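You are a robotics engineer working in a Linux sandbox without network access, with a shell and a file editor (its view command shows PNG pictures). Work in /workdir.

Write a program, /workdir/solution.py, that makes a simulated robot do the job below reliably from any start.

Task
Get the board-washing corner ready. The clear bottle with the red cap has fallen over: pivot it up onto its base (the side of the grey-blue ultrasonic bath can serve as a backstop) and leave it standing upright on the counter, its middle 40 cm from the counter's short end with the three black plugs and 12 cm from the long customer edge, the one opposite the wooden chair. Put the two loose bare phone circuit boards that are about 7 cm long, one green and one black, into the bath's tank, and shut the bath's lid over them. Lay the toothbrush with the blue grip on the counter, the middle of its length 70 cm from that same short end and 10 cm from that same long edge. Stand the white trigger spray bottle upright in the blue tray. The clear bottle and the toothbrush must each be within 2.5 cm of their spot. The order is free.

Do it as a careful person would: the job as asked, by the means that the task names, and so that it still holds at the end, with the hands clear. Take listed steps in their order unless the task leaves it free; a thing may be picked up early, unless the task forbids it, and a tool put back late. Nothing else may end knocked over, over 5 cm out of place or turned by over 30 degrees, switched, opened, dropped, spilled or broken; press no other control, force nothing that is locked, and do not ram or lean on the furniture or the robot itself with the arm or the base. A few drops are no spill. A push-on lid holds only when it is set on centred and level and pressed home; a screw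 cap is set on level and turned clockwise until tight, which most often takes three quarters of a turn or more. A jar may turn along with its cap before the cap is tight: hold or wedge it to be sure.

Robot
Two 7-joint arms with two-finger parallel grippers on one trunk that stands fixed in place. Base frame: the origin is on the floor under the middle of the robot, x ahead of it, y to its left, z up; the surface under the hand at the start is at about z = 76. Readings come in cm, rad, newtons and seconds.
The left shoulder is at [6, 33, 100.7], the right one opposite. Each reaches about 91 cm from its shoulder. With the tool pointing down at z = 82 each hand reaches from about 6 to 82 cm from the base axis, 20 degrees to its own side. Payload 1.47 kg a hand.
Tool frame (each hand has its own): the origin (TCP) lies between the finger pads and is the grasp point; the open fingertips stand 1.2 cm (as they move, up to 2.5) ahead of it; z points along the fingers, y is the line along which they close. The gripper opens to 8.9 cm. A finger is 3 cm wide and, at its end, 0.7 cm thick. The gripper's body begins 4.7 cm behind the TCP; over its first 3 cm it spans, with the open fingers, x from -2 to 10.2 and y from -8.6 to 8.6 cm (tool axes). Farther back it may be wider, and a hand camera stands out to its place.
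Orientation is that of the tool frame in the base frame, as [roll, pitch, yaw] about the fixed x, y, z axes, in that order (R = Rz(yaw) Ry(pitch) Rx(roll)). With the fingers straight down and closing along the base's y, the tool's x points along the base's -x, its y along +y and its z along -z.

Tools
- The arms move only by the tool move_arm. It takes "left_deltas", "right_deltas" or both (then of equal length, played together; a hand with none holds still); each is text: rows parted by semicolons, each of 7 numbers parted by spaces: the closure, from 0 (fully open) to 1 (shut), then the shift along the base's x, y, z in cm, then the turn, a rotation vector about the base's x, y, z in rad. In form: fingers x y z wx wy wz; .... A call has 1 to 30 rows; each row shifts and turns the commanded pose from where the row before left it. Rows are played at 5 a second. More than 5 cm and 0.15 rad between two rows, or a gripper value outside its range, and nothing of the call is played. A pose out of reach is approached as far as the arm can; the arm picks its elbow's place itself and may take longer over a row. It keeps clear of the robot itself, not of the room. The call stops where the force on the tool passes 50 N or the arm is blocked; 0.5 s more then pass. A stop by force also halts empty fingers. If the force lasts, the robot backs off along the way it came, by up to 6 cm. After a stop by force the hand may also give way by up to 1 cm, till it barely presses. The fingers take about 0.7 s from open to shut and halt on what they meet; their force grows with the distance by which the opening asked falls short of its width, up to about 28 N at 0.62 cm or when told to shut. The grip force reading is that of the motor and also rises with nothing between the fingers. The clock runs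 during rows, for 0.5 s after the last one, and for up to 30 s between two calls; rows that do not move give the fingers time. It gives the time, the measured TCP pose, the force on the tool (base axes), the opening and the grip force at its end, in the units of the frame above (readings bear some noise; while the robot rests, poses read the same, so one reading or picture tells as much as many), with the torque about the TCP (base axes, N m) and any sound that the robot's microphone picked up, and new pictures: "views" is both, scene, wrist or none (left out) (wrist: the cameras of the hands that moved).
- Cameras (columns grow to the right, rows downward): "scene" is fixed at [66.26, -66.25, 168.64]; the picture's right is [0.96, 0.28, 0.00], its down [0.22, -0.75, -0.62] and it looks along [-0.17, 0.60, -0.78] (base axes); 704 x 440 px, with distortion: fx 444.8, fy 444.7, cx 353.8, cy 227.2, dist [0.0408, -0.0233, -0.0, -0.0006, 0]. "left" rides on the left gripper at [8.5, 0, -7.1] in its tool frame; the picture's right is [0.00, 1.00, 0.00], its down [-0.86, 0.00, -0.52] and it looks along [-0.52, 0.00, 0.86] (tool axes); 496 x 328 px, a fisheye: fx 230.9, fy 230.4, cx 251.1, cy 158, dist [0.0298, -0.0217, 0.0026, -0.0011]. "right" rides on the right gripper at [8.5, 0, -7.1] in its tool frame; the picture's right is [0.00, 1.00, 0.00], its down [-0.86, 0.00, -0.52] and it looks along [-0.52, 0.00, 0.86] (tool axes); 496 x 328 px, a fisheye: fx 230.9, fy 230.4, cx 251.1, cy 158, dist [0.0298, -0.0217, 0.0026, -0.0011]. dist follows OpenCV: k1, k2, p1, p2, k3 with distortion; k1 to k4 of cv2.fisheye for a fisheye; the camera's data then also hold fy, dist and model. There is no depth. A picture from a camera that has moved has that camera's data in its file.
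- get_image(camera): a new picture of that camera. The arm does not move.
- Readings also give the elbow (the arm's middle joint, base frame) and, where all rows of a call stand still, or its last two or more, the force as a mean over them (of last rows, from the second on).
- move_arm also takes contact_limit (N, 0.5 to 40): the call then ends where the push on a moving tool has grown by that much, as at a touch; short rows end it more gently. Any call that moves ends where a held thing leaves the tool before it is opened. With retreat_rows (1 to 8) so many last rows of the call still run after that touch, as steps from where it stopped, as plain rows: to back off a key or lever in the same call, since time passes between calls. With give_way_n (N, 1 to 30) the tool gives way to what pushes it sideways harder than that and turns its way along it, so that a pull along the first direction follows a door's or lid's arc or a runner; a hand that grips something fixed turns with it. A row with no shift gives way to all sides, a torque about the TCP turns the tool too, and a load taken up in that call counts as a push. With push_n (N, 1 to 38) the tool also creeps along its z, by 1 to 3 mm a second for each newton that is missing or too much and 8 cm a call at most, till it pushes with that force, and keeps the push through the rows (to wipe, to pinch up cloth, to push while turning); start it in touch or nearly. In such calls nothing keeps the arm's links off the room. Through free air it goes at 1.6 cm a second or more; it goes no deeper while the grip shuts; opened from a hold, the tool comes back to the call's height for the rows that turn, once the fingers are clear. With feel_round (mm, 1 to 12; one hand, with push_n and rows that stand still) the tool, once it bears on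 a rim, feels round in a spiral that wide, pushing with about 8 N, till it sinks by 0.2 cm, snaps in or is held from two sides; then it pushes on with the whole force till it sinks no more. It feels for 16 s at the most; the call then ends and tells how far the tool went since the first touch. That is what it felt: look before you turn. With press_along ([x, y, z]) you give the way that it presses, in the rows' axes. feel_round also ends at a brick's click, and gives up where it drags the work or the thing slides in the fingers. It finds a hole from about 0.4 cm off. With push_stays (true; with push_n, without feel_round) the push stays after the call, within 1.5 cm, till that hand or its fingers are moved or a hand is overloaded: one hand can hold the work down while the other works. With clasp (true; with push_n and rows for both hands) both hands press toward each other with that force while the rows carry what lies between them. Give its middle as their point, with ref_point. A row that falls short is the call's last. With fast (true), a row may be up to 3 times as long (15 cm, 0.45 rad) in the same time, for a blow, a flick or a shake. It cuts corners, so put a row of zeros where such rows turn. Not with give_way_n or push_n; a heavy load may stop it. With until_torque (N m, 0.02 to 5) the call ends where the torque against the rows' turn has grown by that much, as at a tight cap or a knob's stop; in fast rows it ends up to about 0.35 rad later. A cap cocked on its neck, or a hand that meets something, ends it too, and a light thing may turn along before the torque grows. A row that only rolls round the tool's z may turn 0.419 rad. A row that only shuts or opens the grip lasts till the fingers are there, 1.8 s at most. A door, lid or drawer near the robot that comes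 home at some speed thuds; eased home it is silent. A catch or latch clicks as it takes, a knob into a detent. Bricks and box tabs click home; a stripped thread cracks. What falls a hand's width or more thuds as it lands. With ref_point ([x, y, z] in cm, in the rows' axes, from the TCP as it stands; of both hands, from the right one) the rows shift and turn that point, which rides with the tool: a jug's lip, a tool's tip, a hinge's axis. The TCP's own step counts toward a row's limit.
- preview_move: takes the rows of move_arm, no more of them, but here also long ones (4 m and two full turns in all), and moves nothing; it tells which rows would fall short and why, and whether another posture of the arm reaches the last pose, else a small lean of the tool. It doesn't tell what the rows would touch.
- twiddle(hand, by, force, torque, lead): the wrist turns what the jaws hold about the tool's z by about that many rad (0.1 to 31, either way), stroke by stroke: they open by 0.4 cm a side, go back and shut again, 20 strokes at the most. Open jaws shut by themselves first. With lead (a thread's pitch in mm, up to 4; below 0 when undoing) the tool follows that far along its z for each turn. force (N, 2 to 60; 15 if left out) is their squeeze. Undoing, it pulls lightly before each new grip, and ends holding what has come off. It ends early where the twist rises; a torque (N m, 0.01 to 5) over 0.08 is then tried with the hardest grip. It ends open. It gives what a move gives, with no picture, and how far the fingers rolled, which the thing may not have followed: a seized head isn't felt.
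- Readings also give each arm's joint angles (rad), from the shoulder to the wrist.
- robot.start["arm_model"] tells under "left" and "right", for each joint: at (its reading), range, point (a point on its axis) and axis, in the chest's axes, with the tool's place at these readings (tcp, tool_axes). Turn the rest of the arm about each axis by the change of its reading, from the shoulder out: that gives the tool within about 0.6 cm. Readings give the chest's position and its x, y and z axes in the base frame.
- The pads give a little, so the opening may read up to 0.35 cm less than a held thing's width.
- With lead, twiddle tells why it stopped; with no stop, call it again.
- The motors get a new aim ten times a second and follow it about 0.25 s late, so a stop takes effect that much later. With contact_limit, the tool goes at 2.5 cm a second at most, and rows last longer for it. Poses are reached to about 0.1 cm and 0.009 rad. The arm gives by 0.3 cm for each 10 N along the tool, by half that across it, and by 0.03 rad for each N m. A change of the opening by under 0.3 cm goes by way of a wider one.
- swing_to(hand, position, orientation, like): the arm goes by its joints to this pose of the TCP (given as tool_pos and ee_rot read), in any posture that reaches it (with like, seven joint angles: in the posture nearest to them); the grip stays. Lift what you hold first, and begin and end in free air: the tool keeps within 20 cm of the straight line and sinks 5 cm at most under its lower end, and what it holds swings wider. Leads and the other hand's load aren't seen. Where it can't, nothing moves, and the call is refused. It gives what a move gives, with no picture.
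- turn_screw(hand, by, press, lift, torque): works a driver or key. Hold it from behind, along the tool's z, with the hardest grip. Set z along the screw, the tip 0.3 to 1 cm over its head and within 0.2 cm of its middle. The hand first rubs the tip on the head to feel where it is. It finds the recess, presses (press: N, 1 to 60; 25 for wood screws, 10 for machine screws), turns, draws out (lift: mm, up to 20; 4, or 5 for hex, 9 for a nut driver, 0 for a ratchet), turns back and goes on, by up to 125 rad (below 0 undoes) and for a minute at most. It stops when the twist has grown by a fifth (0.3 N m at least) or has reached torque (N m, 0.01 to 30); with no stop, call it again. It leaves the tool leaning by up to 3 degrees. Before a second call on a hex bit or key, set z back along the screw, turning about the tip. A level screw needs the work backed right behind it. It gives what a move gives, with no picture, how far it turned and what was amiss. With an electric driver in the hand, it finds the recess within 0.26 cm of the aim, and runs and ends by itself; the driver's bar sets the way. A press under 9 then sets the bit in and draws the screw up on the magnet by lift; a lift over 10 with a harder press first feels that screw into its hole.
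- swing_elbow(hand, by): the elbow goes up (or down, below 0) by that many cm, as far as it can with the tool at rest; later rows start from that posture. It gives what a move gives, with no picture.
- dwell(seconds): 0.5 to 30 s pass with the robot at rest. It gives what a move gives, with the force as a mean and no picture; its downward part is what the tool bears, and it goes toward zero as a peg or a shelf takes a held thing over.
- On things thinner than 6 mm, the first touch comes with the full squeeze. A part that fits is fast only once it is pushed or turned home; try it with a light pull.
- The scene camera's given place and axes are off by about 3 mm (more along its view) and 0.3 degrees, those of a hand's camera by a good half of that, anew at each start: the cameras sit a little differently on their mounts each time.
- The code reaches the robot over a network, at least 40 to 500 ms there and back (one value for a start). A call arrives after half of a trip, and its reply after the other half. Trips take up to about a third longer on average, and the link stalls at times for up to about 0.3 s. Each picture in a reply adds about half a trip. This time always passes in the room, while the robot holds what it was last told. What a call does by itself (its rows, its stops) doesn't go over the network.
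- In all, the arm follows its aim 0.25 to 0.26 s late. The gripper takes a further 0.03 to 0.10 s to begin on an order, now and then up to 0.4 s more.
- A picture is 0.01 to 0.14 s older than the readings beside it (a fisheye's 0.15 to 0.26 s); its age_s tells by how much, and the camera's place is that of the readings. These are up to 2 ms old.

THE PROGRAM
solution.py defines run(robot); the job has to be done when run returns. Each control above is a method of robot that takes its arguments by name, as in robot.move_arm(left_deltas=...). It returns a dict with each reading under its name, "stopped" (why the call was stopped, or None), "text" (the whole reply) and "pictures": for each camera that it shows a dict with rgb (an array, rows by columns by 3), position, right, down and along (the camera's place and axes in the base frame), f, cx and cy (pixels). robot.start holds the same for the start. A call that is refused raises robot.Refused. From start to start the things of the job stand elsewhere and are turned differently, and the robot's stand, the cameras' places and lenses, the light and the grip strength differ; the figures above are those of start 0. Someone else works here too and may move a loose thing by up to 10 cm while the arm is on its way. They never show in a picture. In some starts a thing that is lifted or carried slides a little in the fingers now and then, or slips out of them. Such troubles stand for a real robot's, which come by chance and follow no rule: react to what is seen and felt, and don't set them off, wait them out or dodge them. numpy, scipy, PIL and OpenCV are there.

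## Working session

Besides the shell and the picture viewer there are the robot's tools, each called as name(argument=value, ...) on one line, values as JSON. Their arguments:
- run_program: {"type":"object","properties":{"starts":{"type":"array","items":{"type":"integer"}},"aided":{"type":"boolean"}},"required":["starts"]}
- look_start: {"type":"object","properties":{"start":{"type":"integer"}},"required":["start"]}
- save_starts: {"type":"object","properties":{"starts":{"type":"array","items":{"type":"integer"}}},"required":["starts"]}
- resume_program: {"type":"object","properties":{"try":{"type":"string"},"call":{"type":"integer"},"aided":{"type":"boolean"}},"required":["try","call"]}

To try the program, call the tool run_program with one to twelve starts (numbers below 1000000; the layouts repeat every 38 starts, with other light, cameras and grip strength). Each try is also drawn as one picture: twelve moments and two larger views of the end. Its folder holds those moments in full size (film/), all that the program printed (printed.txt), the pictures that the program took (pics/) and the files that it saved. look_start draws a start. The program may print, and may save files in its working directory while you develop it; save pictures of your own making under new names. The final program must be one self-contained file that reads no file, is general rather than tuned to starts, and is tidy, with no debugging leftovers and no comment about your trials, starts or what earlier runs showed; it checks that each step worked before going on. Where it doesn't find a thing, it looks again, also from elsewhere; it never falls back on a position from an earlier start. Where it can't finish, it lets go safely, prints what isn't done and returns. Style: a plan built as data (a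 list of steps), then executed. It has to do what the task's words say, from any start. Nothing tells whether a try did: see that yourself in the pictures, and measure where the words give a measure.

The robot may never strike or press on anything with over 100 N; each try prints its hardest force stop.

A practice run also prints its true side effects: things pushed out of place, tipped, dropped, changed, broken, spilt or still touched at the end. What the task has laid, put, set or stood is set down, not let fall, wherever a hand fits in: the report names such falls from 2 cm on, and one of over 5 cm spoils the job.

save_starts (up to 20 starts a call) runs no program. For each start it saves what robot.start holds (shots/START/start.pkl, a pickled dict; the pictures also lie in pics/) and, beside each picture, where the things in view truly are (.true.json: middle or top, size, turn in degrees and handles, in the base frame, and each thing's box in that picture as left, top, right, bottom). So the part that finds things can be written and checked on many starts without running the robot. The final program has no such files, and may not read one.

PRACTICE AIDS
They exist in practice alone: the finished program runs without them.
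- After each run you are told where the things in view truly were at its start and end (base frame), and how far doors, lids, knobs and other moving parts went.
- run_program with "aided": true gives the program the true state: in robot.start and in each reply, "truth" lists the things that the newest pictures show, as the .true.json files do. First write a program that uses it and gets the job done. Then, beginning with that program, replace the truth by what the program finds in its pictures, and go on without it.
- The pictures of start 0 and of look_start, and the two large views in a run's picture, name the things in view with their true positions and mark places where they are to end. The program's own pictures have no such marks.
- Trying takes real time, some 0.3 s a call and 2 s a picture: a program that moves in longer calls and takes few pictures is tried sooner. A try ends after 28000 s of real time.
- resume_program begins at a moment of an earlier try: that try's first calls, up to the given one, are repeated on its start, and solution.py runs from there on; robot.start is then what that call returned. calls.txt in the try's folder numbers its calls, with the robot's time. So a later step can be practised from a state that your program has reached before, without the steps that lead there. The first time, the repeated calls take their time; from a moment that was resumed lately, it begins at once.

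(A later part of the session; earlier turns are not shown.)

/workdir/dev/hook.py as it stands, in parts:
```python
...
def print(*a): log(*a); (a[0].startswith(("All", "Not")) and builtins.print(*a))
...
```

```bash
cd /workdir; cat src/35_options.py; cat src/20_shapes.py
```

```text
# ------------------------------------------------------------------------- ways to do each step


class Grip(NamedTuple):
    opening: float                          # while the fingers come and go
    width: float                            # of the thing between them
    footing: float = 0.0                    # the fingertips first feel for the counter, or what lies this high on it,
    press: float = 0.0                      # and stay pressed to it by this much
    weight: float = 0.0                     # N, of a thing that is heavy enough to be felt


BRUSH_GRIP = Grip(3.2, 1.15, 1.2, -0.1)
END_GRIP = Grip(8.55, BOARD_LENGTH, 0.55, 0.12)
SIDE_GRIP = Grip(6.0, 4.4, 0.55, 0.08)
CAP_GRIP = Grip(6.4, 3.45, weight=2.6)
HEAD_GRIP = Grip(6.4, 2.85, weight=8.2)
LID_OPENING = 8.45
LOOK_BACK = 9.0
HOP = 15.0                                  # a low carry rises this far before its goal
LEANS = (0, 15, -15, 30, -30)


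def leaning(yaws, pitches=LEANS, rolls=(0,)):
    """Tool axes to choose from, each with its cost."""
    return [(0.03 * abs(pitch) + 0.15 * abs(roll), downward(yaw, pitch, roll))
            for yaw, pitch, roll in product(yaws, pitches, rolls)]


def both_ways(yaw):
    return yaw, yaw + 180


def views_of(point, yaws, pitches):
    """High poses from which a hand's camera has the point in clear view; the first ones are preferred."""
    for (i, yaw), (j, pitch) in product(enumerate(yaws), enumerate(pitches)):
        axes = downward(yaw, pitch)
        ray, lens = axes @ CLEAR_RAY, axes @ LENS
        place = point - lens + ray * (SAFE_HEIGHT + lens[2] - point[2]) / ray[2]
        yield Option(0.2 * i + 0.7 * j, {"look": Leg([Pose(place, axes)], WIDEST)})


def top_views(point, counter):
    return views_of(point, counter.yaw + np.array([0, 30, -30, 70, -70]), (23, 35, 10, 48))


def side_views(sprayer):
    return views_of(sprayer.at((0, 0, 20)), sprayer.yaw + np.array([90, -90, 55, -55, 125, -125]), (55, -9))


def tank_views(bath):
    for pitch in (0, 14, 24):
        yield Option(0.05 * pitch, {"look": Leg([Pose(bath.at((0, 0, 27)), downward(bath.yaw, pitch))], WIDEST)})


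def ways_up(arm, pose, opening):
    for back, rise in ((0, 0), (0, 5), (5, 0), (0, 12), (5, 8), (0, 20)):
        poses = [pose.backed(back).raised(rise), arm.above(pose)]
        yield Option(0.01 * (back + rise), {"rise": Leg(poses, opening, room=3.0)})


def way_back(name, grip, held, trail, solids):
    """The trail from its end back to where the held thing could be set down, and the pose for that."""
    way, first = [trail[-1], *map(Pose, *between(trail[::-1], 2.0, 0.1))], trail[0]
    for i, pose in enumerate(way):
        down = pose.raised(first.p[2] - pose.p[2])
        if np.allclose(pose.R[2], first.R[2], atol=0.05) and holding(name, grip, held)([down]).clearance(pose, solids) > 0.8:
            return way[:i + 1], down
    return way, first


def picks(name, thing, grip, grasps, then):
    """Take hold of a thing; `then(held, grasp)` yields what follows, given its pose in the tool frame."""
    for cost, grasp in grasps:
        held = grasp.inverse().times(thing)
        follow = partial(then, held)
        for extra, look in ((0, grasp.backed(LOOK_BACK)), (0.5, grasp.raised(LOOK_BACK))):
            legs = {"look": Leg([look], grip.opening),
                    "reach": Leg([grasp], grip.opening, (name, "clutter"), room=0.8, grip=grip, held=held, onward=follow)}
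            yield Option(cost + extra, legs, partial(follow, grasp))


def holding(name, grip, held):
    return partial(Leg, opening=grip.width, carries=name, load=spheres(SHAPES[name], held))


def puts(name, grip, goals, heights, held, start, touches=(), room=1.5, vias=((),)):
    """Carry a held thing and set it down at one of the goals.

    Its underside keeps one of the heights over the counter, and the last of them near the goal.
    """
    def at_height(pose, height):
        return pose.raised(TOP + height - pose.times(held).p[2])

    laden = holding(name, grip, held)
    for (cost, goal), via, height in product(goals, vias, heights):
        end = goal.times(held.inverse())
        lifted = at_height(start, max(height, start.times(held).p[2] - TOP))
        way = [lifted, *(lifted.shifted((point - lifted.at(held.p)) * [1, 1, 0]) for point in via)]
        if height < heights[-1]:
            near = way[-1].toward(at_height(end, height), 1 - HOP / max(HOP, apart(way[-1].p, end.p)))
            way += [near, at_height(near, heights[-1])]
        yield Option(cost + len(via) + 1.5 * (height - heights[0]) + 0.4 * np.linalg.norm(start.offset(end)[1]), {
            "lift": laden(way[:1], touches=(*BOARDS, "tray", "clutter"), room=0.3),
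            "carry": laden([*way[1:], at_height(end, heights[-1])], room=min(room, 1.0)),
            "lower": laden([end], touches=touches, room=room),
            "leave": Leg([end.raised(6)], grip.opening, touches, carries=name, room=0)})


def free_places(things, name):
    """Places on the customer side, with their distances to the nearest other thing."""
    places = things["counter"].at([(x, y, 0) for x in range(6, 23, 4) for y in range(-60, -5, 4)])
    return places, Solids(things).gaps(places + UP, ("counter", name), within=20.0)


def over_tray(things, points):
    """How many of the points lie over the tray."""
    return np.all(np.abs(things["tray"].local(points)[:, :2]) < (7.9, 4.9), axis=1).sum() if "tray" in things else 0


def brush_options(things):
    """Hold the brush at one of several places; after a slip it may lie in the tray or across its rim."""
    brush, counter = level(things["brush"].p, things["brush"].yaw), things["counter"]
    goals = [(np.hypot(*shift) * 2, level(counter.at(np.add(BRUSH_SPOT, (*shift, 0))), brush.yaw + spin))
             for spin in (0, 20, -20, 45, -45, 70, -70, 90, -90)
             for shift in ((0, 0), (-1.2, 0), (1.2, 0), (0, 1.2), (0, -1.2))]
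    for rank, u in enumerate((-2.3, 1.2, -5.4, 4.3, -8.4, 7.5)):
        ends_in = over_tray(things, brush.at([(u - 2, 0, 0), (u + 2, 0, 0)]))
        raised = brush.raised((0, TRAY_RIM + 0.3, TRAY_FLOOR + 0.3)[ends_in])
        grasps = [(cost + rank, resting(raised.at((u, 0, 0)), axes, BRUSH_GRIP.opening))
                  for cost, axes in leaning(both_ways(brush.yaw), (*LEANS, 42, -42), (0, 8, -8))]
        yield from picks("brush", raised, BRUSH_GRIP, grasps, partial(puts, "brush", BRUSH_GRIP, goals, (4.0,)))


def face_up(board):
    """The turn that tells which face of a board lies up."""
    return Pose(np.zeros(3), turn(X, 180 * (board.R[2, 2] < 0)))


def tank_puts(things, name, held, start):
    """Carry a board over the open lid, leaning the hand as far as the reach needs, and down into the tank."""
    bath, laden = things["bath"], holding(name, END_GRIP, held)
    lifted = start.raised(TOP + 23 - start.times(held).p[2])
    for (tilt, lean), x, yaw in product(((0, 0), (0, 14), (3, 17), (5, 19), (7, 21)), (0.2, 0.6, 1.0), (90, -90)):
        goal = Pose(np.array([x, 0, TANK_FLOOR + 0.04 * tilt]), turn(Y, -tilt) @ turn(UP, yaw))
        end = bath.times(goal).times(face_up(things[name])).times(held.inverse())
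        over, inside = (Pose(end.p + height * UP, turn(bath.R[:, 1], -degrees) @ end.R)
                        for height, degrees in ((18.5, lean - tilt), (6, (lean - tilt) / 5)))
        yield Option(0.05 * lean + 0.5 * x + 0.4 * np.linalg.norm(start.offset(end)[1]), {
            "lift": laden([lifted], touches=BOARDS, room=0.3),
            "carry": laden([over]),
            "lower": laden([inside, end], touches=BOARDS, room=0.8),
            "leave": Leg([inside, over], END_GRIP.opening, BOARDS, room=0)})


def end_grasp(board, axes):
    return resting(level(board.p).p + 0.6 * unit(axes[:, 0] * [1, 1, 0]), axes, END_GRIP.opening)


def tank_options(things, name):
    """Hold a board by its ends, the one grip that fits into the tank."""
    board = things[name]
    grasps = [(4 * cost, end_grasp(board, axes)) for cost, axes in leaning(both_ways(board.yaw + 90), (0, 7, -7))]
    return picks(name, board, END_GRIP, grasps, partial(tank_puts, things, name))


def roomy_places(things, name):
    """Places, with their costs, where a board could be held by its ends; the nearest and freest first."""
    solids, found = Solids(things), []
    for place, gap in zip(*free_places(things, name)):
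        grasp = end_grasp(level(place), downward(things["bath"].yaw))
        room = min(gap - 4, Leg([grasp], END_GRIP.opening, carries=name).clearance(grasp.raised(23), solids))
        cramped = 2 * max(0, 3.5 - room) + max(0, 38 - apart(SHOULDERS, place).min())
        if room > 1:
            found.append((0.05 * apart(place, things[name].p) + cramped, place))
    return sorted(found, key=itemgetter(0))


def shift_options(things, name):
    """Hold a board in any way and lay it where there is room to hold it by its ends."""
    board = things[name]
    goals = [(cost, level(place, things["bath"].yaw + spin).times(face_up(board)))
             for cost, place in roomy_places(things, name)[:4] for spin in (90, -90, 60, -60, 120, -120)]
    for grip, across, points in ((SIDE_GRIP, 0, ((-0.8, 0, 0), (-2.4, 0, 0), (0.6, 0, 0))), (END_GRIP, 90, ((0, -0.7, 0),))):
        grasps = [(2 * cost + 0.5 * rank, resting(level(board.at(point)).p, axes, grip.opening))
                  for cost, axes in leaning(both_ways(board.yaw + across), (*LEANS, 42, -42))
                  for rank, point in enumerate(points)]
        yield from picks(name, board, grip, grasps, partial(puts, name, grip, goals, (1.2,)))


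def drags(name, thing, places, presses, touches):
    """Slide a thing that can't be held to one of the places, with the shut fingers pressed on top of it."""
    def slides(start):
        laden = holding(name, Grip(0, 0), start.inverse().times(thing))
        for cost, place in places:
            end = start.shifted(place - level(thing.p).p)
            yield Option(cost, {
                "free": laden([start.toward(end, 0.25)], touches=(*touches, "bath", "bottle", "fixtures"), room=0),
                "drag": laden([end], touches=touches, room=0.5),
                "leave": Leg([end.backed(LOOK_BACK)], 0, touches, room=0)})

    for cost, start in presses:
        yield Option(cost, {"look": Leg([start.backed(LOOK_BACK)], SIDE_GRIP.opening),
                            "reach": Leg([start], 0, (name, *set(touches) - {"tray"}), room=0.8)}, partial(slides, start))


def board_drags(things, name):
    board = things[name]
    others = [things[other].p for other in BOARDS if other != name and other in things]
    points = {u: level(board.at((u, -0.3, 0))).p + 0.35 * UP for u in (-0.3, -2.2, 1.6)}
    presses = [(cost + 0.3 * abs(u) + sum(max(0, 5 - apart(point, other)) for other in others), resting(point, axes, 0))
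               for u, point in points.items() for cost, axes in leaning(range(0, 360, 30), (0, 20, -20, 35, -35, 48, -48))]
    return drags(name, board, roomy_places(things, name)[:12], presses, BOARDS)


def brush_drags(things):
    """Slide the brush lengthwise along the counter, so that one of its ends comes to lie free."""
    brush, solids = level(things["brush"].p, things["brush"].yaw), Solids(things)
    if over_tray(things, brush.at([(u, 0, 0) for u in range(-9, 10)])):
        return []
    places = [(-solids.gaps(brush.at([(2 * u, 0, 1)]), ("brush", "counter", "clutter"))[0], brush.at((u, 0, 0)))
              for u in (-5, 5)]
    presses = [(cost + 0.3 * abs(u + 3.5), resting(brush.at((u, 0, 1.45)), axes, 0))
               for u in (-3.5, -6, -1) for cost, axes in leaning(both_ways(brush.yaw))]
    return drags("brush", brush, places, presses, ("brush", "tray", "clutter"))


def on_heel(foot, yaw, degrees):
    """The bottle, its cap toward yaw, rolled up so far on the edge of its base."""
    heel = level(foot, yaw).at((-HEEL * np.radians(degrees), 0, HEEL))
    axes = turn(UP, yaw) @ turn(Y, 90 - degrees)
    return Pose(heel - axes @ (BOTTLE_RADIUS - HEEL, 0, HEEL), axes)


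def pivots(things, held, grasp):
    """Pivot the bottle on the edge of its base, which slides clear of the open lid meanwhile.

    The bottle may also turn about that edge on its way up, to keep the wrist within reach.
    """
    bottle, laden = things["bottle"], holding("bottle", CAP_GRIP, held)
    yaw = heading(bottle.R[:, 2])
    foot = level(bottle.at((0, 0, HEEL)), yaw)
    for back, aside, spin in product((0, 4, 8, 11), (0, 4, -4), (0, 45, -45, 75, -75, 100, -100)):
        arc = [on_heel(foot.at(np.array([back, aside, 0]) * min(1, degrees / 65) ** 0.7),
                       yaw + spin * (degrees / 92) ** 2, degrees) for degrees in np.linspace(0, 92, 22)[1:]]
        if min(things["counter"].local(arc[-1].p)[:2] * (1, -1)) < 6:
            continue
        on_board = sum(apart(arc[-1].p, things[name].p) < 5.5 for name in BOARDS if name in things)
        poses = [pose.times(held.inverse()) for pose in arc]
        yield Option(0.1 * back + 0.2 * abs(aside) + 0.01 * abs(spin) + on_board, {
            "raise": laden(poses[:3], touches=("bath", "tray", *BOARDS), room=0.5),
            "pivot": laden(poses[3:], touches=BOARDS),
            "leave": Leg([poses[-1].raised(7)], CAP_GRIP.opening, carries="bottle")})


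def pivot_options(things):
    bottle = things["bottle"]
    cap, yaw = bottle.at((0, 0, CAP_HEIGHT)), heading(-bottle.R[:, 2])
    tools = [(0.03 * abs(slope - 66), axes) for slope in (44, 55, 66, 77, 88)
             for axes in (downward(yaw, 90 - slope), downward(yaw + 180, slope - 90))]
    grasps = [(cost, Pose(cap, axes).backed(0.5)) for cost, axes in tools]
    return picks("bottle", bottle, CAP_GRIP, grasps, partial(pivots, things))


def bottle_options(things, places):
    """Move the standing bottle, just clear of the counter, to one of the places, each with its cost."""
    bottle, counter = things["bottle"], things["counter"]
    goals = [(cost, level(place, bottle.yaw + spin)) for cost, place in places for spin in (0, 30, -30)]
    vias = [()] + [(counter.at((x, counter.local(end)[1], 0)),) for x in (6, 13, 20) for end in (bottle.p, places[0][1])]
    grasps = [(cost, Pose(bottle.at((0, 0, CAP_HEIGHT + 0.6)), axes))
              for cost, axes in leaning(range(0, 360, 30), (0, 20, -20))]
    return picks("bottle", bottle, CAP_GRIP, grasps,
                 partial(puts, "bottle", CAP_GRIP, goals, (0.9,), room=0.5, vias=vias))


def spot_options(things):
    shifts = ((0, 0, 0), (-1.2, 0, 0), (1.2, 0, 0), (0, 1.2, 0), (0, -1.2, 0))
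    return bottle_options(things, [(2 * np.linalg.norm(shift), things["counter"].at(np.add(BOTTLE_SPOT, shift)))
                                   for shift in shifts])


def aside_options(things, boards):
    """Stand the bottle where it leaves room round the boards."""
    spot = things["counter"].at(BOTTLE_SPOT)
    places = [(0.1 * apart(place, spot) + sum(max(0, 17 - apart(place, things[name].p)) for name in boards), place)
              for place, gap in zip(*free_places(things, "bottle")) if gap > 5]
    return bottle_options(things, sorted(places, key=lambda entry: entry[0])[:8]) if places else []


def lid_options(things):
    """Push the lid along its arc with the fingertips, one on each side of its handle."""
    bath = things["bath"]
    for pitch, (yaw, side) in product((30, 22, 40, 50), ((bath.yaw, 1), (bath.yaw + 180, -1))):
        axes = downward(yaw, side * pitch)
        lids = [lid_pose(bath, degrees) for degrees in np.linspace(LID_OPEN, 0, 21)]
        arc = [lid.times(resting(np.array([7.5, 0, LID_SKIN]), lid.R.T @ axes, LID_OPENING)) for lid in lids]
        before = arc[0].shifted(2.5 * lids[0].R[:, 2])
        yield Option(0.04 * abs(pitch - 30) + (side < 0), {
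            "look": Leg([before.backed(LOOK_BACK)], LID_OPENING),
            "reach": Leg([before], LID_OPENING, room=0.5),
            "push": Leg(arc, LID_OPENING, ("bath",), carries="lid"),
            "leave": Leg([arc[-1].backed(LOOK_BACK)], LID_OPENING, ("bath",), carries="lid")})


def tray_puts(things, held, start):
    tray, counter = things["tray"], things["counter"]
    goals = [(0.1 * abs(spin) + abs(u), level(tray.at((u, 0, 0)), yaw + spin).raised(TRAY_FLOOR))
             for yaw in both_ways(tray.yaw) for spin in (0, 10, -10) for u in (0, 1, -1)]
    vias = [()] + [(counter.at((x, counter.local(end)[1], 0)),) for x in (6, 20, 30) for end in (start.p, tray.p)]
    return puts("sprayer", HEAD_GRIP, goals, (0.9, 3.0), held, start, ("tray", "clutter"), room=0.8, vias=vias)


def sprayer_options(things):
    """Hold it from above, best down at the collar and with the camera on the side of the nozzle."""
    sprayer = things["sprayer"]
    grasps = [(cost + extra + 1.5 * (axes[:, 0] @ sprayer.R[:, 0] > 0), Pose(sprayer.at((0, 0, height)), axes))
              for extra, height, pitches in ((0, COLLAR_HEIGHT, (0,)), (4, HEAD_HEIGHT, LEANS))
              for cost, axes in leaning(both_ways(sprayer.yaw), pitches)]
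    return picks("sprayer", sprayer, HEAD_GRIP, grasps, partial(tray_puts, things))


# -------------------------------------------------------------------------------------- shapes
# A shape is a list of rounded boxes (middle, half sizes of the core, radius) in a thing's frame.
# The counter's frame starts at the corner of the customer edge and the end with the plugs; its x
# leads away from the customer edge and its y off the end, so the counter lies at y < 0.

BOTTLE_SPOT = (12.0, -40.0, 0.0)
BRUSH_SPOT = (10.0, -70.0, 0.0)
BOARDS = ("green board", "black board")

CAP_HEIGHT = 19.05                          # of the cap's middle over the bottle's base
BOTTLE_RADIUS = 3.25
HEEL = 0.8                                  # rounding of the edge of the bottle's base
BOARD_LENGTH = 7.2
TANK_FLOOR = 5.3
HINGE = np.array([-5.2, 0.0, 10.1])         # the lid's, in the bath's frame
LID_OPEN = 100.0
LID_SKIN = 0.3                              # the lid's outer face over its hinge
TRAY_FLOOR, TRAY_RIM = 0.35, 1.6
SHOULDERS = np.array([[6, 33, 100.7], [6, -33, 100.7]])
COLLAR_HEIGHT, HEAD_HEIGHT = 23.0, 25.9      # where the sprayer can be held


def block(low, high):
    low, high = np.array(low, float), np.array(high, float)
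    return (low + high) / 2, (high - low) / 2, 0.0


def rod(low, high, radius):
    return *block(low, high)[:2], radius


def ball(middle, radius):
    return rod(middle, middle, radius)


def rim(x, y, thickness, height):
    """Four walls round the origin."""
    return [block((-x, -y, 0), (thickness - x, y, height)), block((x - thickness, -y, 0), (x, y, height)),
            block((-x, -y, 0), (x, thickness - y, height)), block((-x, y - thickness, 0), (x, y, height))]


SHAPES = {
    "counter": [block((0, -160, -30), (80, 0, 0))],
    "clutter": [block((28.6, -160, 0), (80, -46, 2.5))],            # small things lying about
    "fixtures": [block((26.4, -5.1, 0), (60, 0, 16.3)),             # socket board
                 block((24.9, -4.7, 0), (26.4, -0.8, 0.6)),         # its foot
                 block((27.6, -6.2, 5), (59, -5, 15)),              # sockets
                 block((29, -9, 7), (55, -5, 14)),                  # plugs
                 block((31, -24, 0), (34, -4, 4)),                  # cord
                 block((48.5, -39, 0), (60, -15, 9.5)),             # warmer
                 block((42, -104, 0), (66, -86, 9)),                # soldering stand
                 block((26, -160, 0), (60, -136, 14)),              # meter and its stand
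                 block((-60, -165, 0), (80, -160, 120))],           # wall
    "bath": [*rim(5.2, 7.8, 1.5, 9.8), block((-5.2, -7.8, 0), (5.2, 7.8, 3)), block((-5.2, -13.6, 0), (5.2, -7.8, 7.4))],
    "lid": [block((0, -7.8, -0.2), (10.4, 7.8, 0.3)), block((8.3, -2.9, 0), (9.3, 2.9, 2.6))],
    "bottle": [rod((-1, -1, 2.3), (1, 1, 9.5), 2.2), ball((0, 0, 12.8), 2.9),
               rod((0, 0, 15.5), (0, 0, 18.8), 1.9)],
    "board": [block((-3.6, -2.2, 0), (3.6, 2.2, 0.3))],
    "brush": [rod((-8.8, 0, 0.8), (8.8, 0, 0.8), 0.8)],
    "tray": [*rim(8, 5, 0.5, TRAY_RIM), block((-8, -5, 0), (8, 5, TRAY_FLOOR))],
    "sprayer": [rod((-2.8, -0.6, 2.3), (2.8, 0.6, 11), 2.3), rod((-1, 0, 15), (1, 0, 15), 2.4),
                rod((0, 0, 17), (0, 0, 22), 1.6), rod((-5, -0.4, 23.6), (3, 0.4, 26), 1.0),
                rod((-4.2, 0, 20.2), (-4.2, 0, 23), 0.7)],
    "robot": [block((-15, -48, 66), (17, 48, 75)), rod((-12, 0, 75), (-12, 0, 200), 4),
              *(rod(shoulder - 25 * UP, shoulder, 6.5) for shoulder in SHOULDERS)],
}
SHAPES.update(dict.fromkeys(BOARDS, SHAPES["board"]))

WIDEST = 8.9
PAD_RADIUS = 0.38
LENS = np.array([8.5, 0, -7.1])             # the hand's camera in the tool frame
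CLEAR_RAY = np.array([-0.39, 0, 0.92])      # a line of sight that passes the fingers
PALM = [rod((-1.1, -4.2, -9.3), (2.0, 4.2, -5.7), 1.0), rod((-1.1, -2.2, -13.5), (1.3, 2.2, -11.5), 2.6),
        rod((0, 0, -23), (0, 0, -17), 4.4), rod((-5.35, -1.7, -11.65), (-5.35, 1.7, -8.65), 0.35),
        ball((9.3, 0, -8.3), 1.9), ball((7, 0, -10.2), 0.9), ball((5.3, 0, -11.4), 0.9)]


def spheres(shape, pose=None):
    """Rows of x, y, z, radius that fill the shape."""
    rows = []
    for middle, half, radius in shape:
        ticks = [np.linspace(-h, h, int(np.ceil(h / 1.25)) + 1) for h in half]
        rows += [(*(middle + offset), radius) for offset in product(*ticks)]
    rows = np.array(rows)
    if pose is not None:
        rows[:, :3] = pose.at(rows[:, :3])
    return rows


def fingertip(opening):
    """How far the fingertips stand ahead of the TCP."""
    return np.interp(opening, [0, 1.8, 3.6, 4.9, 6.2, 7.6, 8.9], [2.45, 2.5, 2.44, 2.3, 2.08, 1.71, 1.24])


def mirrored(rows):
    return np.vstack([rows, rows * [1, -1, 1, 1]])


@cache
def finger_spheres(opening):
    y, z = opening / 2, fingertip(opening)
    return mirrored(spheres([rod((-1.17, y + PAD_RADIUS, z - 3.7), (1.17, y + PAD_RADIUS, z - PAD_RADIUS), PAD_RADIUS),
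                             rod((-0.6, y + 0.85, z - 3.4), (0.6, y + 0.85, z - 1.4), 0.42)]))


@cache
def palm_spheres(opening):
    y, z = opening / 2, fingertip(opening)
    links = [rod((-0.7, y + 0.7, z - 4.7), (0.7, y + 0.7, z - 4.7), 0.8),
             rod((-0.5, y + 2.0, z - 6.2), (0.5, y + 2.0, z - 6.2), 0.85),
             ball((0, y + 3.3, z - 8.0), 0.95), ball((0, y / 2 + 4.2, z / 2 - 8.5), 0.9)]
    return np.vstack([mirrored(spheres(links)), spheres(PALM)])


def underside(rows, axes):
    """Height of the lowest point of spheres in the tool frame, over the TCP."""
    return np.min(rows[:, :3] @ axes[2] - rows[:, 3])


def resting(point, axes, opening):
    """The tool pose whose fingertips stand astride the point, their lowest corner at its height."""
    corner = np.array([-1.17 * np.tanh(15 * axes[2, 0]), 0, fingertip(opening) - PAD_RADIUS])
    place = point - axes @ corner
    place[2] = point[2] - underside(finger_spheres(opening), axes)
    return Pose(place, axes)


def lid_pose(bath, degrees):
    return bath.times(Pose(HINGE, turn(Y, -degrees)))


class Solids:
    """The shapes of things at their poses, ready for distance queries."""

    def __init__(self, poses):
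        boxes = [(name, pose, *box) for name, pose in poses.items() for box in SHAPES[name]]
        self.names = np.array([box[0] for box in boxes])
        self.axes = np.array([pose.R for _, pose, *_ in boxes])
        self.middles = np.array([pose.at(middle) for _, pose, middle, *_ in boxes])
        self.halves = np.array([box[3] for box in boxes])
        self.radii = np.array([box[4] for box in boxes])

    def gaps(self, points, without=(), within=12.0):
        """Distance from each point to the nearest solid, at most `within`."""
        flat = points.reshape(-1, 3)
        extents = np.einsum("mij,mj->mi", np.abs(self.axes), self.halves) + self.radii[:, None] + within
        close = ((self.middles + extents > flat.min(0)) & (self.middles - extents < flat.max(0))).all(1)
        least = np.full(len(flat), within)
        for i in np.flatnonzero(close & ~np.isin(self.names, without)):
            x, y, z = np.abs(self.axes[i].T @ (flat - self.middles[i]).T) - self.halves[i][:, None]
            outside = np.sqrt(np.maximum(x, 0) ** 2 + np.maximum(y, 0) ** 2 + np.maximum(z, 0) ** 2)
            inside = np.minimum(np.maximum(np.maximum(x, y), z), 0)
            least = np.minimum(least, outside + inside - self.radii[i])
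        return least.reshape(points.shape[:-1])

    def clearance(self, rows, points, axes, without):
        """Least distance of spheres in the tool frame as the tool runs through the poses."""
        middles = points[:, None] + rows[:, :3] @ axes.transpose(0, 2, 1)
        return np.min(self.gaps(middles, without, within=8.0) - rows[:, 3])
```

```bash
cd /workdir; ls runs/017_start159 runs/017_start159/film; cat runs/017_start159/printed.txt | uniq -c | head -50; wc -l runs/017_start159/calls.txt; head -5 runs/017_start159/calls.txt | cut -c1-300
```

```text
runs/017_start159:
calls.txt
film
film.png
pics
printed.txt
solution.py

runs/017_start159/film:
00_0s.png
01_56s.png
02_106s.png
03_161s.png
04_226s.png
05_286s.png
06_354s.png
07_395s.png
08_435s.png
09_490s.png
10_511s.png
11_551s.png
      1 put the green board into the tank if it lies free: no free way to handle the green board was found
      4 put the green board into the tank: the left arm fell short of its pose
      4 stand the bottle on its spot: the left arm fell short of its pose
      1 shut the lid: a board is still outside the tank
      4 lay the toothbrush on its spot: the left arm fell short of its pose
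      4 stand the spray bottle in the tray: the left arm fell short of its pose
      1 inspect the work: the left arm fell short of its pose
      4 put the green board into the tank if it lies free: the left arm fell short of its pose
      4 stand the bottle clear of the boards: the left arm fell short of its pose
      1 put the green board into the tank: the left arm fell short of its pose
      1 put the green board into the tank: the green board has fallen into the tank
      1 All steps are done.
247 runs/017_start159/calls.txt
1 20.6 s swing_to
2 24.4 s swing_to
3 25.5 s move_arm
4 26.6 s move_arm
5 33.5 s swing_to
```

View /workdir/runs/017_start159/film.png

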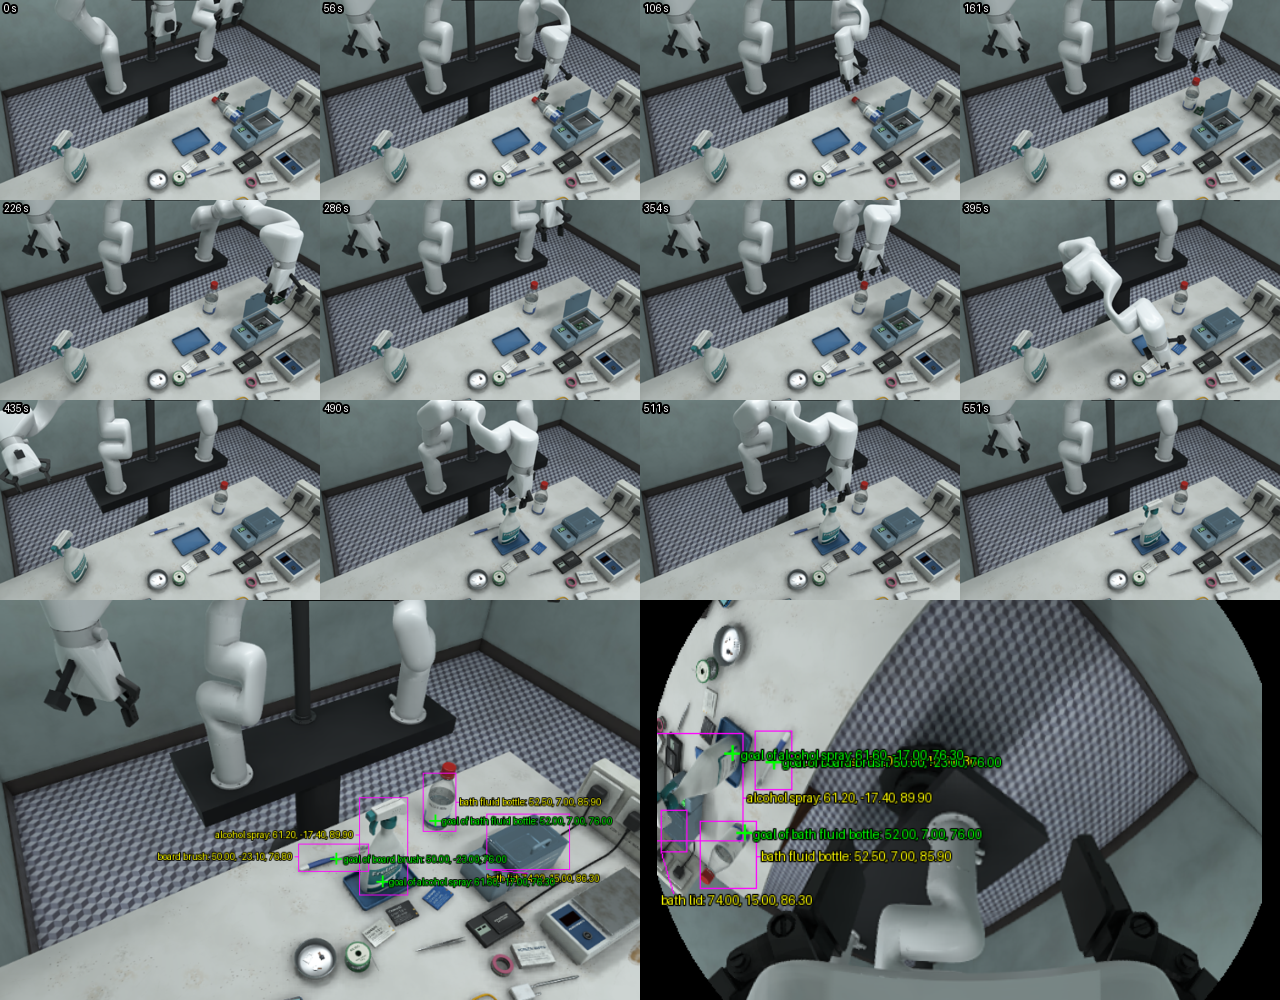

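```bash
cd /workdir; cat runs/017_start159/calls.txt | awk '{printf "%s:%s:%s ", $1,$2,$4}' | cut -c1-6000; ls runs/017_start159/pics | tr '\n' ' '; cat dev/build.py
```

```text
1:20.6:swing_to 2:24.4:swing_to 3:25.5:move_arm 4:26.6:move_arm 5:33.5:swing_to 6:38.0:move_arm 7:39.1:move_arm 8:44.8:move_arm 9:45.9:move_arm 10:49.0:swing_to 11:50.2:move_arm 12:55.0:move_arm 13:56.1:move_arm 14:57.7:preview_move 15:58.8:move_arm 16:62.9:move_arm 17:65.1:move_arm 18:67.7:move_arm 19:73.2:move_arm 20:77.3:move_arm 21:78.4:move_arm 22:87.3:move_arm 23:88.5:move_arm 24:89.8:move_arm 25:93.3:move_arm 26:94.5:move_arm 27:98.2:move_arm 28:100.5:swing_to 29:102.0:move_arm 30:104.7:move_arm 31:105.8:move_arm 32:107.3:preview_move 33:108.6:move_arm 34:113.1:move_arm 35:115.9:move_arm 36:117.7:move_arm 37:119.0:move_arm 38:120.7:move_arm 39:122.2:move_arm 40:123.9:move_arm 41:125.2:move_arm 42:126.9:move_arm 43:128.2:move_arm 44:129.9:move_arm 45:131.2:move_arm 46:133.0:move_arm 47:134.3:move_arm 48:136.1:move_arm 49:137.4:move_arm 50:139.1:move_arm 51:140.4:move_arm 52:142.1:move_arm 53:143.5:move_arm 54:145.4:move_arm 55:146.7:move_arm 56:148.2:move_arm 57:149.5:move_arm 58:151.4:move_arm 59:153.3:move_arm 60:154.4:move_arm 61:160.3:move_arm 62:161.4:move_arm 63:162.1:preview_move 64:163.2:move_arm 65:167.7:move_arm 66:170.4:move_arm 67:171.5:move_arm 68:172.8:move_arm 69:178.4:move_arm 70:179.8:move_arm 71:180.9:move_arm 72:183.1:move_arm 73:184.8:move_arm 74:186.3:move_arm 75:188.2:move_arm 76:189.3:move_arm 77:192.6:move_arm 78:196.9:swing_to 79:198.2:move_arm 80:201.1:move_arm 81:202.3:move_arm 82:203.5:preview_move 83:204.6:move_arm 84:208.7:move_arm 85:211.1:move_arm 86:213.6:move_arm 87:219.1:move_arm 88:224.9:move_arm 89:226.0:move_arm 90:234.8:move_arm 91:236.1:move_arm 92:238.0:move_arm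 93:239.7:move_arm 94:241.2:move_arm 95:242.6:move_arm 96:243.7:move_arm 97:245.1:move_arm 98:246.2:move_arm 99:247.3:move_arm 100:248.3:move_arm 101:249.3:move_arm 102:250.4:move_arm 103:251.4:move_arm 104:252.4:move_arm 105:253.4:move_arm 106:254.4:move_arm 107:255.3:move_arm 108:256.2:move_arm 109:257.2:move_arm 110:258.5:move_arm 111:259.4:move_arm 112:260.3:move_arm 113:261.2:move_arm 114:262.2:move_arm 115:263.3:move_arm 116:264.4:move_arm 117:265.5:move_arm 118:266.4:move_arm 119:267.5:move_arm 120:268.7:move_arm 121:270.9:move_arm 122:272.0:move_arm 123:274.0:move_arm 124:275.1:move_arm 125:278.0:move_arm 126:279.1:move_arm 127:281.6:move_arm 128:282.7:move_arm 129:285.1:move_arm 130:286.2:move_arm 131:289.8:swing_to 132:294.9:move_arm 133:296.0:move_arm 134:299.0:move_arm 135:300.2:move_arm 136:303.3:move_arm 137:304.4:move_arm 138:307.8:move_arm 139:308.9:move_arm 140:312.5:move_arm 141:313.6:move_arm 142:316.2:swing_to 143:322.5:move_arm 144:323.7:move_arm 145:325.8:move_arm 146:328.5:move_arm 147:329.6:move_arm 148:330.4:preview_move 149:331.5:move_arm 150:336.0:move_arm 151:338.7:move_arm 152:339.9:move_arm 153:341.1:move_arm 154:343.9:move_arm 155:345.2:move_arm 156:346.4:move_arm 157:348.0:move_arm 158:349.7:move_arm 159:351.2:move_arm 160:352.9:move_arm 161:354.0:move_arm 162:356.1:move_arm 163:358.7:move_arm 164:359.8:move_arm 165:362.2:move_arm 166:364.3:move_arm 167:374.4:move_arm 168:376.1:move_arm 169:378.1:move_arm 170:379.8:move_arm 171:380.9:move_arm 172:384.3:move_arm 173:386.8:swing_to 174:388.4:move_arm 175:394.2:move_arm 176:395.4:move_arm 177:396.7:preview_move 178:397.8:move_arm 179:401.7:move_arm 180:404.4:move_arm 181:407.0:move_arm 182:408.7:move_arm 183:412.4:move_arm 184:413.5:move_arm 185:416.1:move_arm 186:417.6:move_arm 187:418.9:move_arm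 188:420.6:move_arm 189:421.7:move_arm 190:424.3:move_arm 191:427.8:move_arm 192:428.9:move_arm 193:434.1:move_arm 194:435.2:move_arm 195:437.4:move_arm 196:440.5:move_arm 197:441.6:move_arm 198:442.2:preview_move 199:443.4:move_arm 200:447.9:move_arm 201:450.4:move_arm 202:451.5:move_arm 203:452.9:move_arm 204:468.4:move_arm 205:469.7:move_arm 206:471.4:move_arm 207:472.8:move_arm 208:479.7:move_arm 209:481.0:move_arm 210:482.1:move_arm 211:484.1:move_arm 212:485.8:move_arm 213:487.3:move_arm 214:489.0:move_arm 215:490.1:move_arm 216:492.1:move_arm 217:495.8:move_arm 218:496.9:move_arm 219:499.3:move_arm 220:500.4:move_arm 221:502.7:move_arm 222:503.8:move_arm 223:505.9:move_arm 224:510.0:move_arm 225:511.1:move_arm 226:511.7:preview_move 227:512.8:move_arm 228:517.4:move_arm 229:520.1:move_arm 230:521.2:move_arm 231:522.5:move_arm 232:523.6:move_arm 233:524.9:move_arm 234:526.7:move_arm 235:528.0:move_arm 236:529.4:move_arm 237:530.7:move_arm 238:531.8:move_arm 239:533.8:move_arm 240:535.8:move_arm 241:537.3:move_arm 242:539.2:move_arm 243:540.3:move_arm 244:542.3:move_arm 245:546.1:move_arm 246:547.2:move_arm 247:550.6:swing_to 
000_left.json 000_left.png 000_right.json 000_right.png 000_scene.json 000_scene.png 005_left.json 005_left.png 005_scene.json 005_scene.png 009_right.json 009_right.png 009_scene.json 009_scene.png 012_right.json 012_right.png 012_scene.json 012_scene.png 017_left.json 017_left.png 017_scene.json 017_scene.png 027_left.json 027_left.png 027_scene.json 027_scene.png 034_left.json 034_left.png 034_scene.json 034_scene.png 040_left.json 040_left.png 040_scene.json 040_scene.png 075_left.json 075_left.png 075_scene.json 075_scene.png 077_left.json 077_left.png 077_scene.json 077_scene.png 088_left.json 088_left.png 088_scene.json 088_scene.png 093_left.json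 093_left.png 093_scene.json 093_scene.png 099_left.json 099_left.png 099_scene.json 099_scene.png 108_left.json 108_left.png 108_scene.json 108_scene.png 144_left.json 144_left.png 144_scene.json 144_scene.png 146_left.json 146_left.png 146_scene.json 146_scene.png 148_left.json 148_left.png 148_scene.json 148_scene.png 150_left.json 150_left.png 150_scene.json 150_scene.png 152_left.json 152_left.png 152_scene.json 152_scene.png 155_right.json 155_right.png 155_scene.json 155_scene.png 157_right.json 157_right.png 157_scene.json 157_scene.png 159_right.json 159_right.png 159_scene.json 159_scene.png 161_right.json 161_right.png 161_scene.json 161_scene.png 163_right.json 163_right.png 163_scene.json 163_scene.png 166_left.json 166_left.png 166_scene.json 166_scene.png 169_left.json 169_left.png 169_scene.json 169_scene.png 178_left.json 178_left.png 178_scene.json 178_scene.png 183_left.json 183_left.png 183_scene.json 183_scene.png 186_left.json 186_left.png 186_scene.json 186_scene.png 194_left.json 194_left.png 194_scene.json 194_scene.png 199_right.json 199_right.png 199_scene.json 199_scene.png 207_right.json 207_right.png 207_scene.json 207_scene.png 212_right.json 212_right.png 212_scene.json 212_scene.png 215_right.json 215_right.png 215_scene.json 215_scene.png 217_right.json 217_right.png 217_scene.json 217_scene.png 220_right.json 220_right.png 220_scene.json 220_scene.png 234_right.json 234_right.png 234_scene.json 234_scene.png 239_right.json 239_right.png 239_scene.json 239_scene.png 242_right.json 242_right.png 242_scene.json 242_scene.png 244_right.json 244_right.png 244_scene.json 244_scene.png 246_right.json 246_right.png 246_scene.json 246_scene.png 249_right.json 249_right.png 249_scene.json 249_scene.png 262_right.json 262_right.png 262_scene.json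 262_scene.png 267_right.json 267_right.png 267_scene.json 267_scene.png 270_right.json 270_right.png 270_scene.json 270_scene.png import sys,glob
mode=sys.argv[1] if len(sys.argv)>1 else ''
src=''.join(open(f).read() for f in sorted(glob.glob('/workdir/src/*.py'))).rstrip()+'\n'
open('/workdir/dev/prog.py','w').write(src)
if mode=='lib': sys.exit()
if mode: src+=f'\n\nMODE={mode!r}\n'+open('/workdir/dev/hook.py').read()
open('/workdir/solution.py','w').write(src)
print(len(src.split('\n')),'lines')
```

```bash
cd /workdir; cp solution.py dev/solution_017.py; cat dev/hook.py; cat > solution.py <<'E'
import numpy as np
def run(robot):
    s=robot.start
    print(s['text'])
    print(robot.preview_move(left_deltas="0.04 0 0 3 0 0 0; 0.04 0 0 3 0 0 0;0.04 0 0 3 0 0 0")['text'])
    r=robot.move_arm(left_deltas="0.04 0 0 2 0 0 0; 0.04 0 0 2 0 0 0;0.04 0 0 2 0 0 0;0.04 0 0 0 0 0 0")
    print(r['text'])
    print(s.get('arm_model',{}).get('left'))
E
```

```text
import sys, pickle, time, os
sys.path.insert(0, '/workdir/dev')
import world, types
np.set_printoptions(precision=2, suppress=True, linewidth=200)
_P = types.SimpleNamespace(**globals())
_S = dict(truth={}, fresh={}, n=0, calls=0, t0=time.time())
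_call = Rig.call
import builtins
_LOG = open('log.txt', 'w', buffering=1)
def log(*a): builtins.print(*a, file=_LOG)
def print(*a): log(*a); (a[0].startswith(("All", "Not")) and builtins.print(*a))
def _take(reply):
    if reply.get('pictures'):
        T = world.keyed(reply.get('truth') or [])
        _S['fresh'] = T; _S['truth'].update(T)
        pickle.dump(dict(pictures=reply['pictures'], truth=T, all=dict(_S['truth']), readings={k: v for k, v in reply.items() if k not in ('pictures', 'text', 'truth')}, things={k: tuple(v) for k, v in _S['job'].things.items()} if 'job' in _S else {}, doubts=dict(_S['job'].doubts) if 'job' in _S else {}, tag=_S.get('tag')), open('look%02d.pkl' % _S['n'], 'wb'))
        log('      [look %d]' % _S['n']); _S['n'] += 1
def call(self, control, **a):
    r = _call(self, control, **a); _S['calls'] += 1
    h = a.get('hand') or ('left' if 'left_deltas' in a else 'right')
    L = {**self.readings, **r}
    if control == 'preview_move':
        log('    #%d preview' % _S['calls'], r['text'][:200]); return r
    log('    #%d %s %s t%.0f' % (_S['calls'], control[:2], h[0], L['time_s']), L[h + '_tool_pos'], 'F', r.get(h + '_mean force', L[h + '_wrist_force']), 'q', np.round(L[h + '_joint angles'], 1), 'w', L[h + '_grip_width'], 'lim', a.get('contact_limit', ''), 'TOUCH' if 'as was asked' in (r['stopped'] or '') else r['stopped'] or '', [l[:160] for l in r['text'].split('\n') if not l.startswith(('left_', 'right_', 'time', 'chest', 'stopped in', 'truth', '{', '[', 'left joints', 'right joints', 'picture'))] or '')
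    _take(r); return r
Rig.call = call
_init = Job.__init__
def init(self, robot):
    _init(self, robot); _take(robot.start); _S['job'] = self
Job.__init__ = init
_attempt = attempt
def attempt(what, action):
    log('==', what, '(real %.0f s)' % (time.time() - _S['t0'])); _S['tag'] = what
    return _attempt(what, action)
def _true(name):
    F = dict(_S['truth'])
    F.pop('lid', None)
    if 'lid' in _S['fresh']: F['lid'] = _S['fresh']['lid']
    return world.poses(_P, F).get(name), any(world.NAMES.get(k) == name for k in _S['fresh'])
def _err(name, pose):
    true, fresh = _true(name)
    if true is None: return ''
    if name == 'bottle':
        d = pose.at((0, 0, 19)) - true.at((0, 0, 19)); y = 0 if pose.R[2, 2] > .9 else wrapped(heading(pose.R[:, 2]) - heading(true.R[:, 2]))
    elif name == 'counter':
        return 'err spots %s %s' % tuple(true.local(pose.at(s))[:2] - s[:2] for s in (BOTTLE_SPOT, BRUSH_SPOT))
    else:
        d = pose.p - true.p; y = wrapped(pose.yaw - true.yaw)
        if name == 'tray': y = (y + 90) % 180 - 90
        if pose.R[2, 2] * true.R[2, 2] < 0: y = 999
    bad = (np.linalg.norm(d[:2]) > 1.5 or abs(y) > 12) and fresh
    return 'err %s %.0f%s%s' % (d, y, '' if fresh else ' stale', ' BAD' if bad else '')
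def _wrap(f, label):
    def g(name, *a):
        t0 = time.time(); r = f(name, *a); s = r[0] if label == 'track' else r
        if label == 'track' and not r[1]: return r
        log('      %s %s' % (label, name), 'None' if not s else ('kept' if s.share == 0 else 'm%.2f sh%.2f d%.2f' % s[1:]) + ' %s %.0f ' % (s.pose.p, s.pose.yaw) + _err(name, s.pose), '%.1fs' % (time.time() - t0))
        return r
    return g
track, detect = _wrap(track, 'track'), _wrap(detect, 'detect')
_uit = uppermost_in_tank
def uppermost_in_tank(*a):
    r = _uit(*a); log('      tank', r); return r
_fc = find_counter
def find_counter(views):
    s = _fc(views); log('      counter', s and ('m%.2f sh%.2f d%.2f ' % s[1:] + _err('counter', s.pose))); return s

if MODE.startswith('slip'):
    _bring, _play = Job.bring, Rig.play
    _I = dict(done=set(), armed=None, rng=None)
    def bring(self, name, route, grip, trail):
        if _I['rng'] is None:
            _I['rng'] = np.random.default_rng(int(abs(self.things['sprayer' if 'sprayer' in self.things else 'bath'].p[:2] @ (977, 131))))
        key = name + str('tank' if route.legs['lift'].poses[0].p[2] > 95 and name in BOARDS else '')
        if key not in _I['done'] and (MODE == 'slip' or any(w in name for w in MODE.split('-')[1:])):
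            _I['done'].add(key)
            way = np.array([trail[-1].p] + [p.p for leg in ('lift', 'carry') for p in route.legs[leg].poses])
            total = np.linalg.norm(np.diff(way, axis=0), axis=1).sum(); first = np.linalg.norm(way[1] - way[0])
            _I['armed'] = [0.7 * first + _I['rng'].random() * (total - 0.7 * first), grip]
            log('  INJECT', name, 'at %.1f of %.1f (lift %.1f)' % (_I['armed'][0], total, first))
        try: return _bring(self, name, route, grip, trail)
        finally: _I['armed'] = None
    def play(self, hand, steps, openings=None, **options):
        if _I['armed'] and not openings:
            left, grip = _I['armed']; run = np.cumsum(np.linalg.norm(np.array(steps)[:, :3], axis=1))
            if run[-1] < left: _I['armed'][0] -= run[-1]
            else:
                _I['armed'] = None; k = max(0, int(np.searchsorted(run, left)) - (0 if grip.weight else 2)); shut = self.opening[hand]
                steps = np.vstack([steps, np.zeros((3, 6))])[:min(30, k + 4)]
                wide = self.read(hand, 'grip_width') + 0.45
                r = _play(self, hand, steps, [shut] * k + [wide] * (len(steps) - k), **options)
                _play(self, hand, np.zeros((3, 6)), [shut] * 3)
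                if not r['stopped']: r['stopped'] = 'injected: as was asked' if grip.weight else 'injected: the held thing left the tool'
                return r
        return _play(self, hand, steps, openings, **options)
    Job.bring, Rig.play = bring, play
```

resume_program(try="017_start159", call=94)

```text
start 159: the program ran to its end; ended at 242 s after 2 calls; force stops 0; side effects: none; picture: runs/018_start159/film.png
truly, at the start (base frame, cm): bath fluid bottle middle [56.2, 10.1, 79.2], turned 97.0 degrees; customer side top [52.5, -33.0, 76.0], turned 90.0 degrees; corroded green phone board middle [57.9, 18.1, 76.1], turned 113.0 degrees; ultrasonic tank top [73.5, 15.0, 81.3], turned 90.0 degrees; corroded black phone board middle [44.6, 17.6, 76.1], turned 118.0 degrees; bath lid middle [67.2, 15.0, 91.7], turned to 100.0 degrees (shut 0.0, open 100.0); board brush middle [77.5, -20.0, 76.8], turned 82.0 degrees; alcohol spray middle [51.7, -68.1, 89.5], turned 135.0 degrees; blue parts tray top [62.0, -17.0, 76.3], turned 90.0 degrees; lid middle [47.1, 9.0, 79.1], turned 97.0 degrees
truly, at the end (base frame, cm): bath fluid bottle middle [50.1, 2.9, 85.9], turned 152.0 degrees; customer side top [52.5, -33.0, 76.0], turned 90.0 degrees; corroded green phone board middle [74.0, 14.4, 81.8], turned -88.0 degrees; ultrasonic tank top [73.5, 15.0, 81.3], turned 90.0 degrees; corroded black phone board middle [74.4, 15.3, 81.5], turned 92.0 degrees; bath lid middle [67.2, 15.0, 91.7], turned to 100.0 degrees (shut 0.0, open 100.0); board brush middle [77.5, -20.0, 76.8], turned 82.0 degrees; alcohol spray middle [51.7, -68.1, 89.5], turned 135.0 degrees; blue parts tray top [62.0, -17.0, 76.3], turned 90.0 degrees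; ultrasonic bath middle [73.5, 12.3, 80.9], turned 90.0 degrees; bath start key middle [76.1, 4.3, 83.1], slid to -0.0 (shut 0.0, open 0.2); battery charger cord middle [82.7, 24.9, 77.2]; ultrasonic bath cord middle [72.4, 33.7, 78.0]; battery charger middle [83.6, -1.5, 77.2], turned 90.0 degrees; screen warmer middle [93.8, 19.5, 79.3], turned 90.0 degrees; warmer key middle [96.3, 10.2, 81.6], slid to -0.0 (shut 0.0, open 0.2)
truly, parts that move: bath lid turns from 0 (shut) to 100 (open) degrees: 100 at the start, 100 to 100 on the way, 100 at the end; alcohol spray trigger turns from 0 (shut) to 20 (open) degrees: -0 at the start, -0 to -0 on the way, -0 at the end; bath start key slides from 0 (shut) to 2 (open) mm: -0 at the start, -0 to -0 on the way, -0 at the end; warmer key slides from 0 (shut) to 2 (open) mm: -0 at the start, -0 to -0 on the way, -0 at the end
653, 0.274]
left_elbow: [34.52, 25.83, 104.28]
left hand out of reach, approached as far as the arm can: row 4 (row 4: the arm is stretched; short by 1.3 cm and 0.0 rad)
right_tool_pos: [25.99, -60.04, 118.01]
right_ee_rot: [3.14, 0.0, -0.871]
right_wrist_force: [1.6, -0.3, 0.4]
right_torque: [0.0, -0.02, 0.01]
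right_grip_width: 8.89
right_grip_force: 0.2
right_joint angles: [-0.911, -0.401, -0.014, 1.817, -0.007, 1.726, -0.056]
right_elbow: [1.88, -28.06, 129.71]
left joints allow a turn about the tool's z of: [3.316, -2.793]
chest position: [-0.0, 0.01, 100.69]
chest axes: [[1.0, 0.0, 0.0], [0.0, 1.0, 0.0], [0.0, 0.0, 1.0]]
left hand would fall short: row 1, 2, 3 (row 1: the arm is stretched; short by 1.1 cm and 0.0 rad; no clear posture reaches the last pose from here; it does with the tool turned by [0.017, -0.524, 0.0] rad about the base axes)
time_s: 242.4
left_tool_pos: [73.21, 15.41, 88.38]
left_ee_rot: [-3.14, 0.071, 0.033]
left_wrist_force: [0.5, 0.2, -0.1]
left_torque: [-0.02, -0.01, -0.05]
left_grip_width: 8.53
left_grip_force: 0.1
left_joint angles: [0.262, 1.18, -0.059, 0.429, 0.072, 1.604, 0.271]
left_elbow: [34.02, 25.72, 107.15]
left hand out of reach, approached as far as the arm can: row 1 (row 1: the arm is stretched; short by 0.9 cm and 0.0 rad)
right_tool_pos: [26.0, -60.03, 118.01]
right_ee_rot: [3.14, 0.0, -0.871]
right_wrist_force: [0.4, 1.0, 0.2]
right_torque: [0.02, 0.04, 0.0]
right_grip_width: 8.89
right_grip_force: 0.1
right_joint angles: [-0.911, -0.401, -0.014, 1.817, -0.007, 1.726, -0.056]
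right_elbow: [1.88, -28.06, 129.71]
left joints allow a turn about the tool's z of: [3.316, -2.793]
chest position: [-0.0, 0.01, 100.69]
chest axes: [[1.0, 0.0, -0.0001], [0.0, 1.0, 0.0], [0.0001, 0.0, 1.0]]
{'at': [1.10759, -0.53075, -0.41644, 1.94587, -0.20752, 1.68581, -2.42234], 'range': [[-3.05433, 3.05433], [-2.02458, 2.05949], [-3.05433, 3.05433], [-0.05236, 3.15905], [-3.05433, 3.05433], [-1.65806, 3.10669], [-3.05433, 3.05433]], 'point': [[6.0, 33.0, 0.0], [6.0, 33.0, 0.0], [-0.63, 46.27, 25.27], [3.12, 43.51, 27.7], [29.12, 22.88, 39.16], [29.12, 22.88, 39.16], [34.84, 17.88, 29.46]], 'axis': [[0.0, 0.0, -1.0], [0.8946, 0.4469, 0.0], [0.2262, -0.4528, -0.8624], [0.6623, 0.7207, -0.2048], [-0.7475, 0.6543, -0.1148], [0.6586, 0.7525, 0.0], [0.0001, 0.0, 1.0]], 'slides': [False, False, False, False, False, False, False], 'tcp': [34.84, 17.88, 14.48], 'tool_axes': [[-1.0, -0.0003, 0.0001], [-0.0003, 1.0, 0.0], [-0.0001, 0.0, -1.0]]}
```

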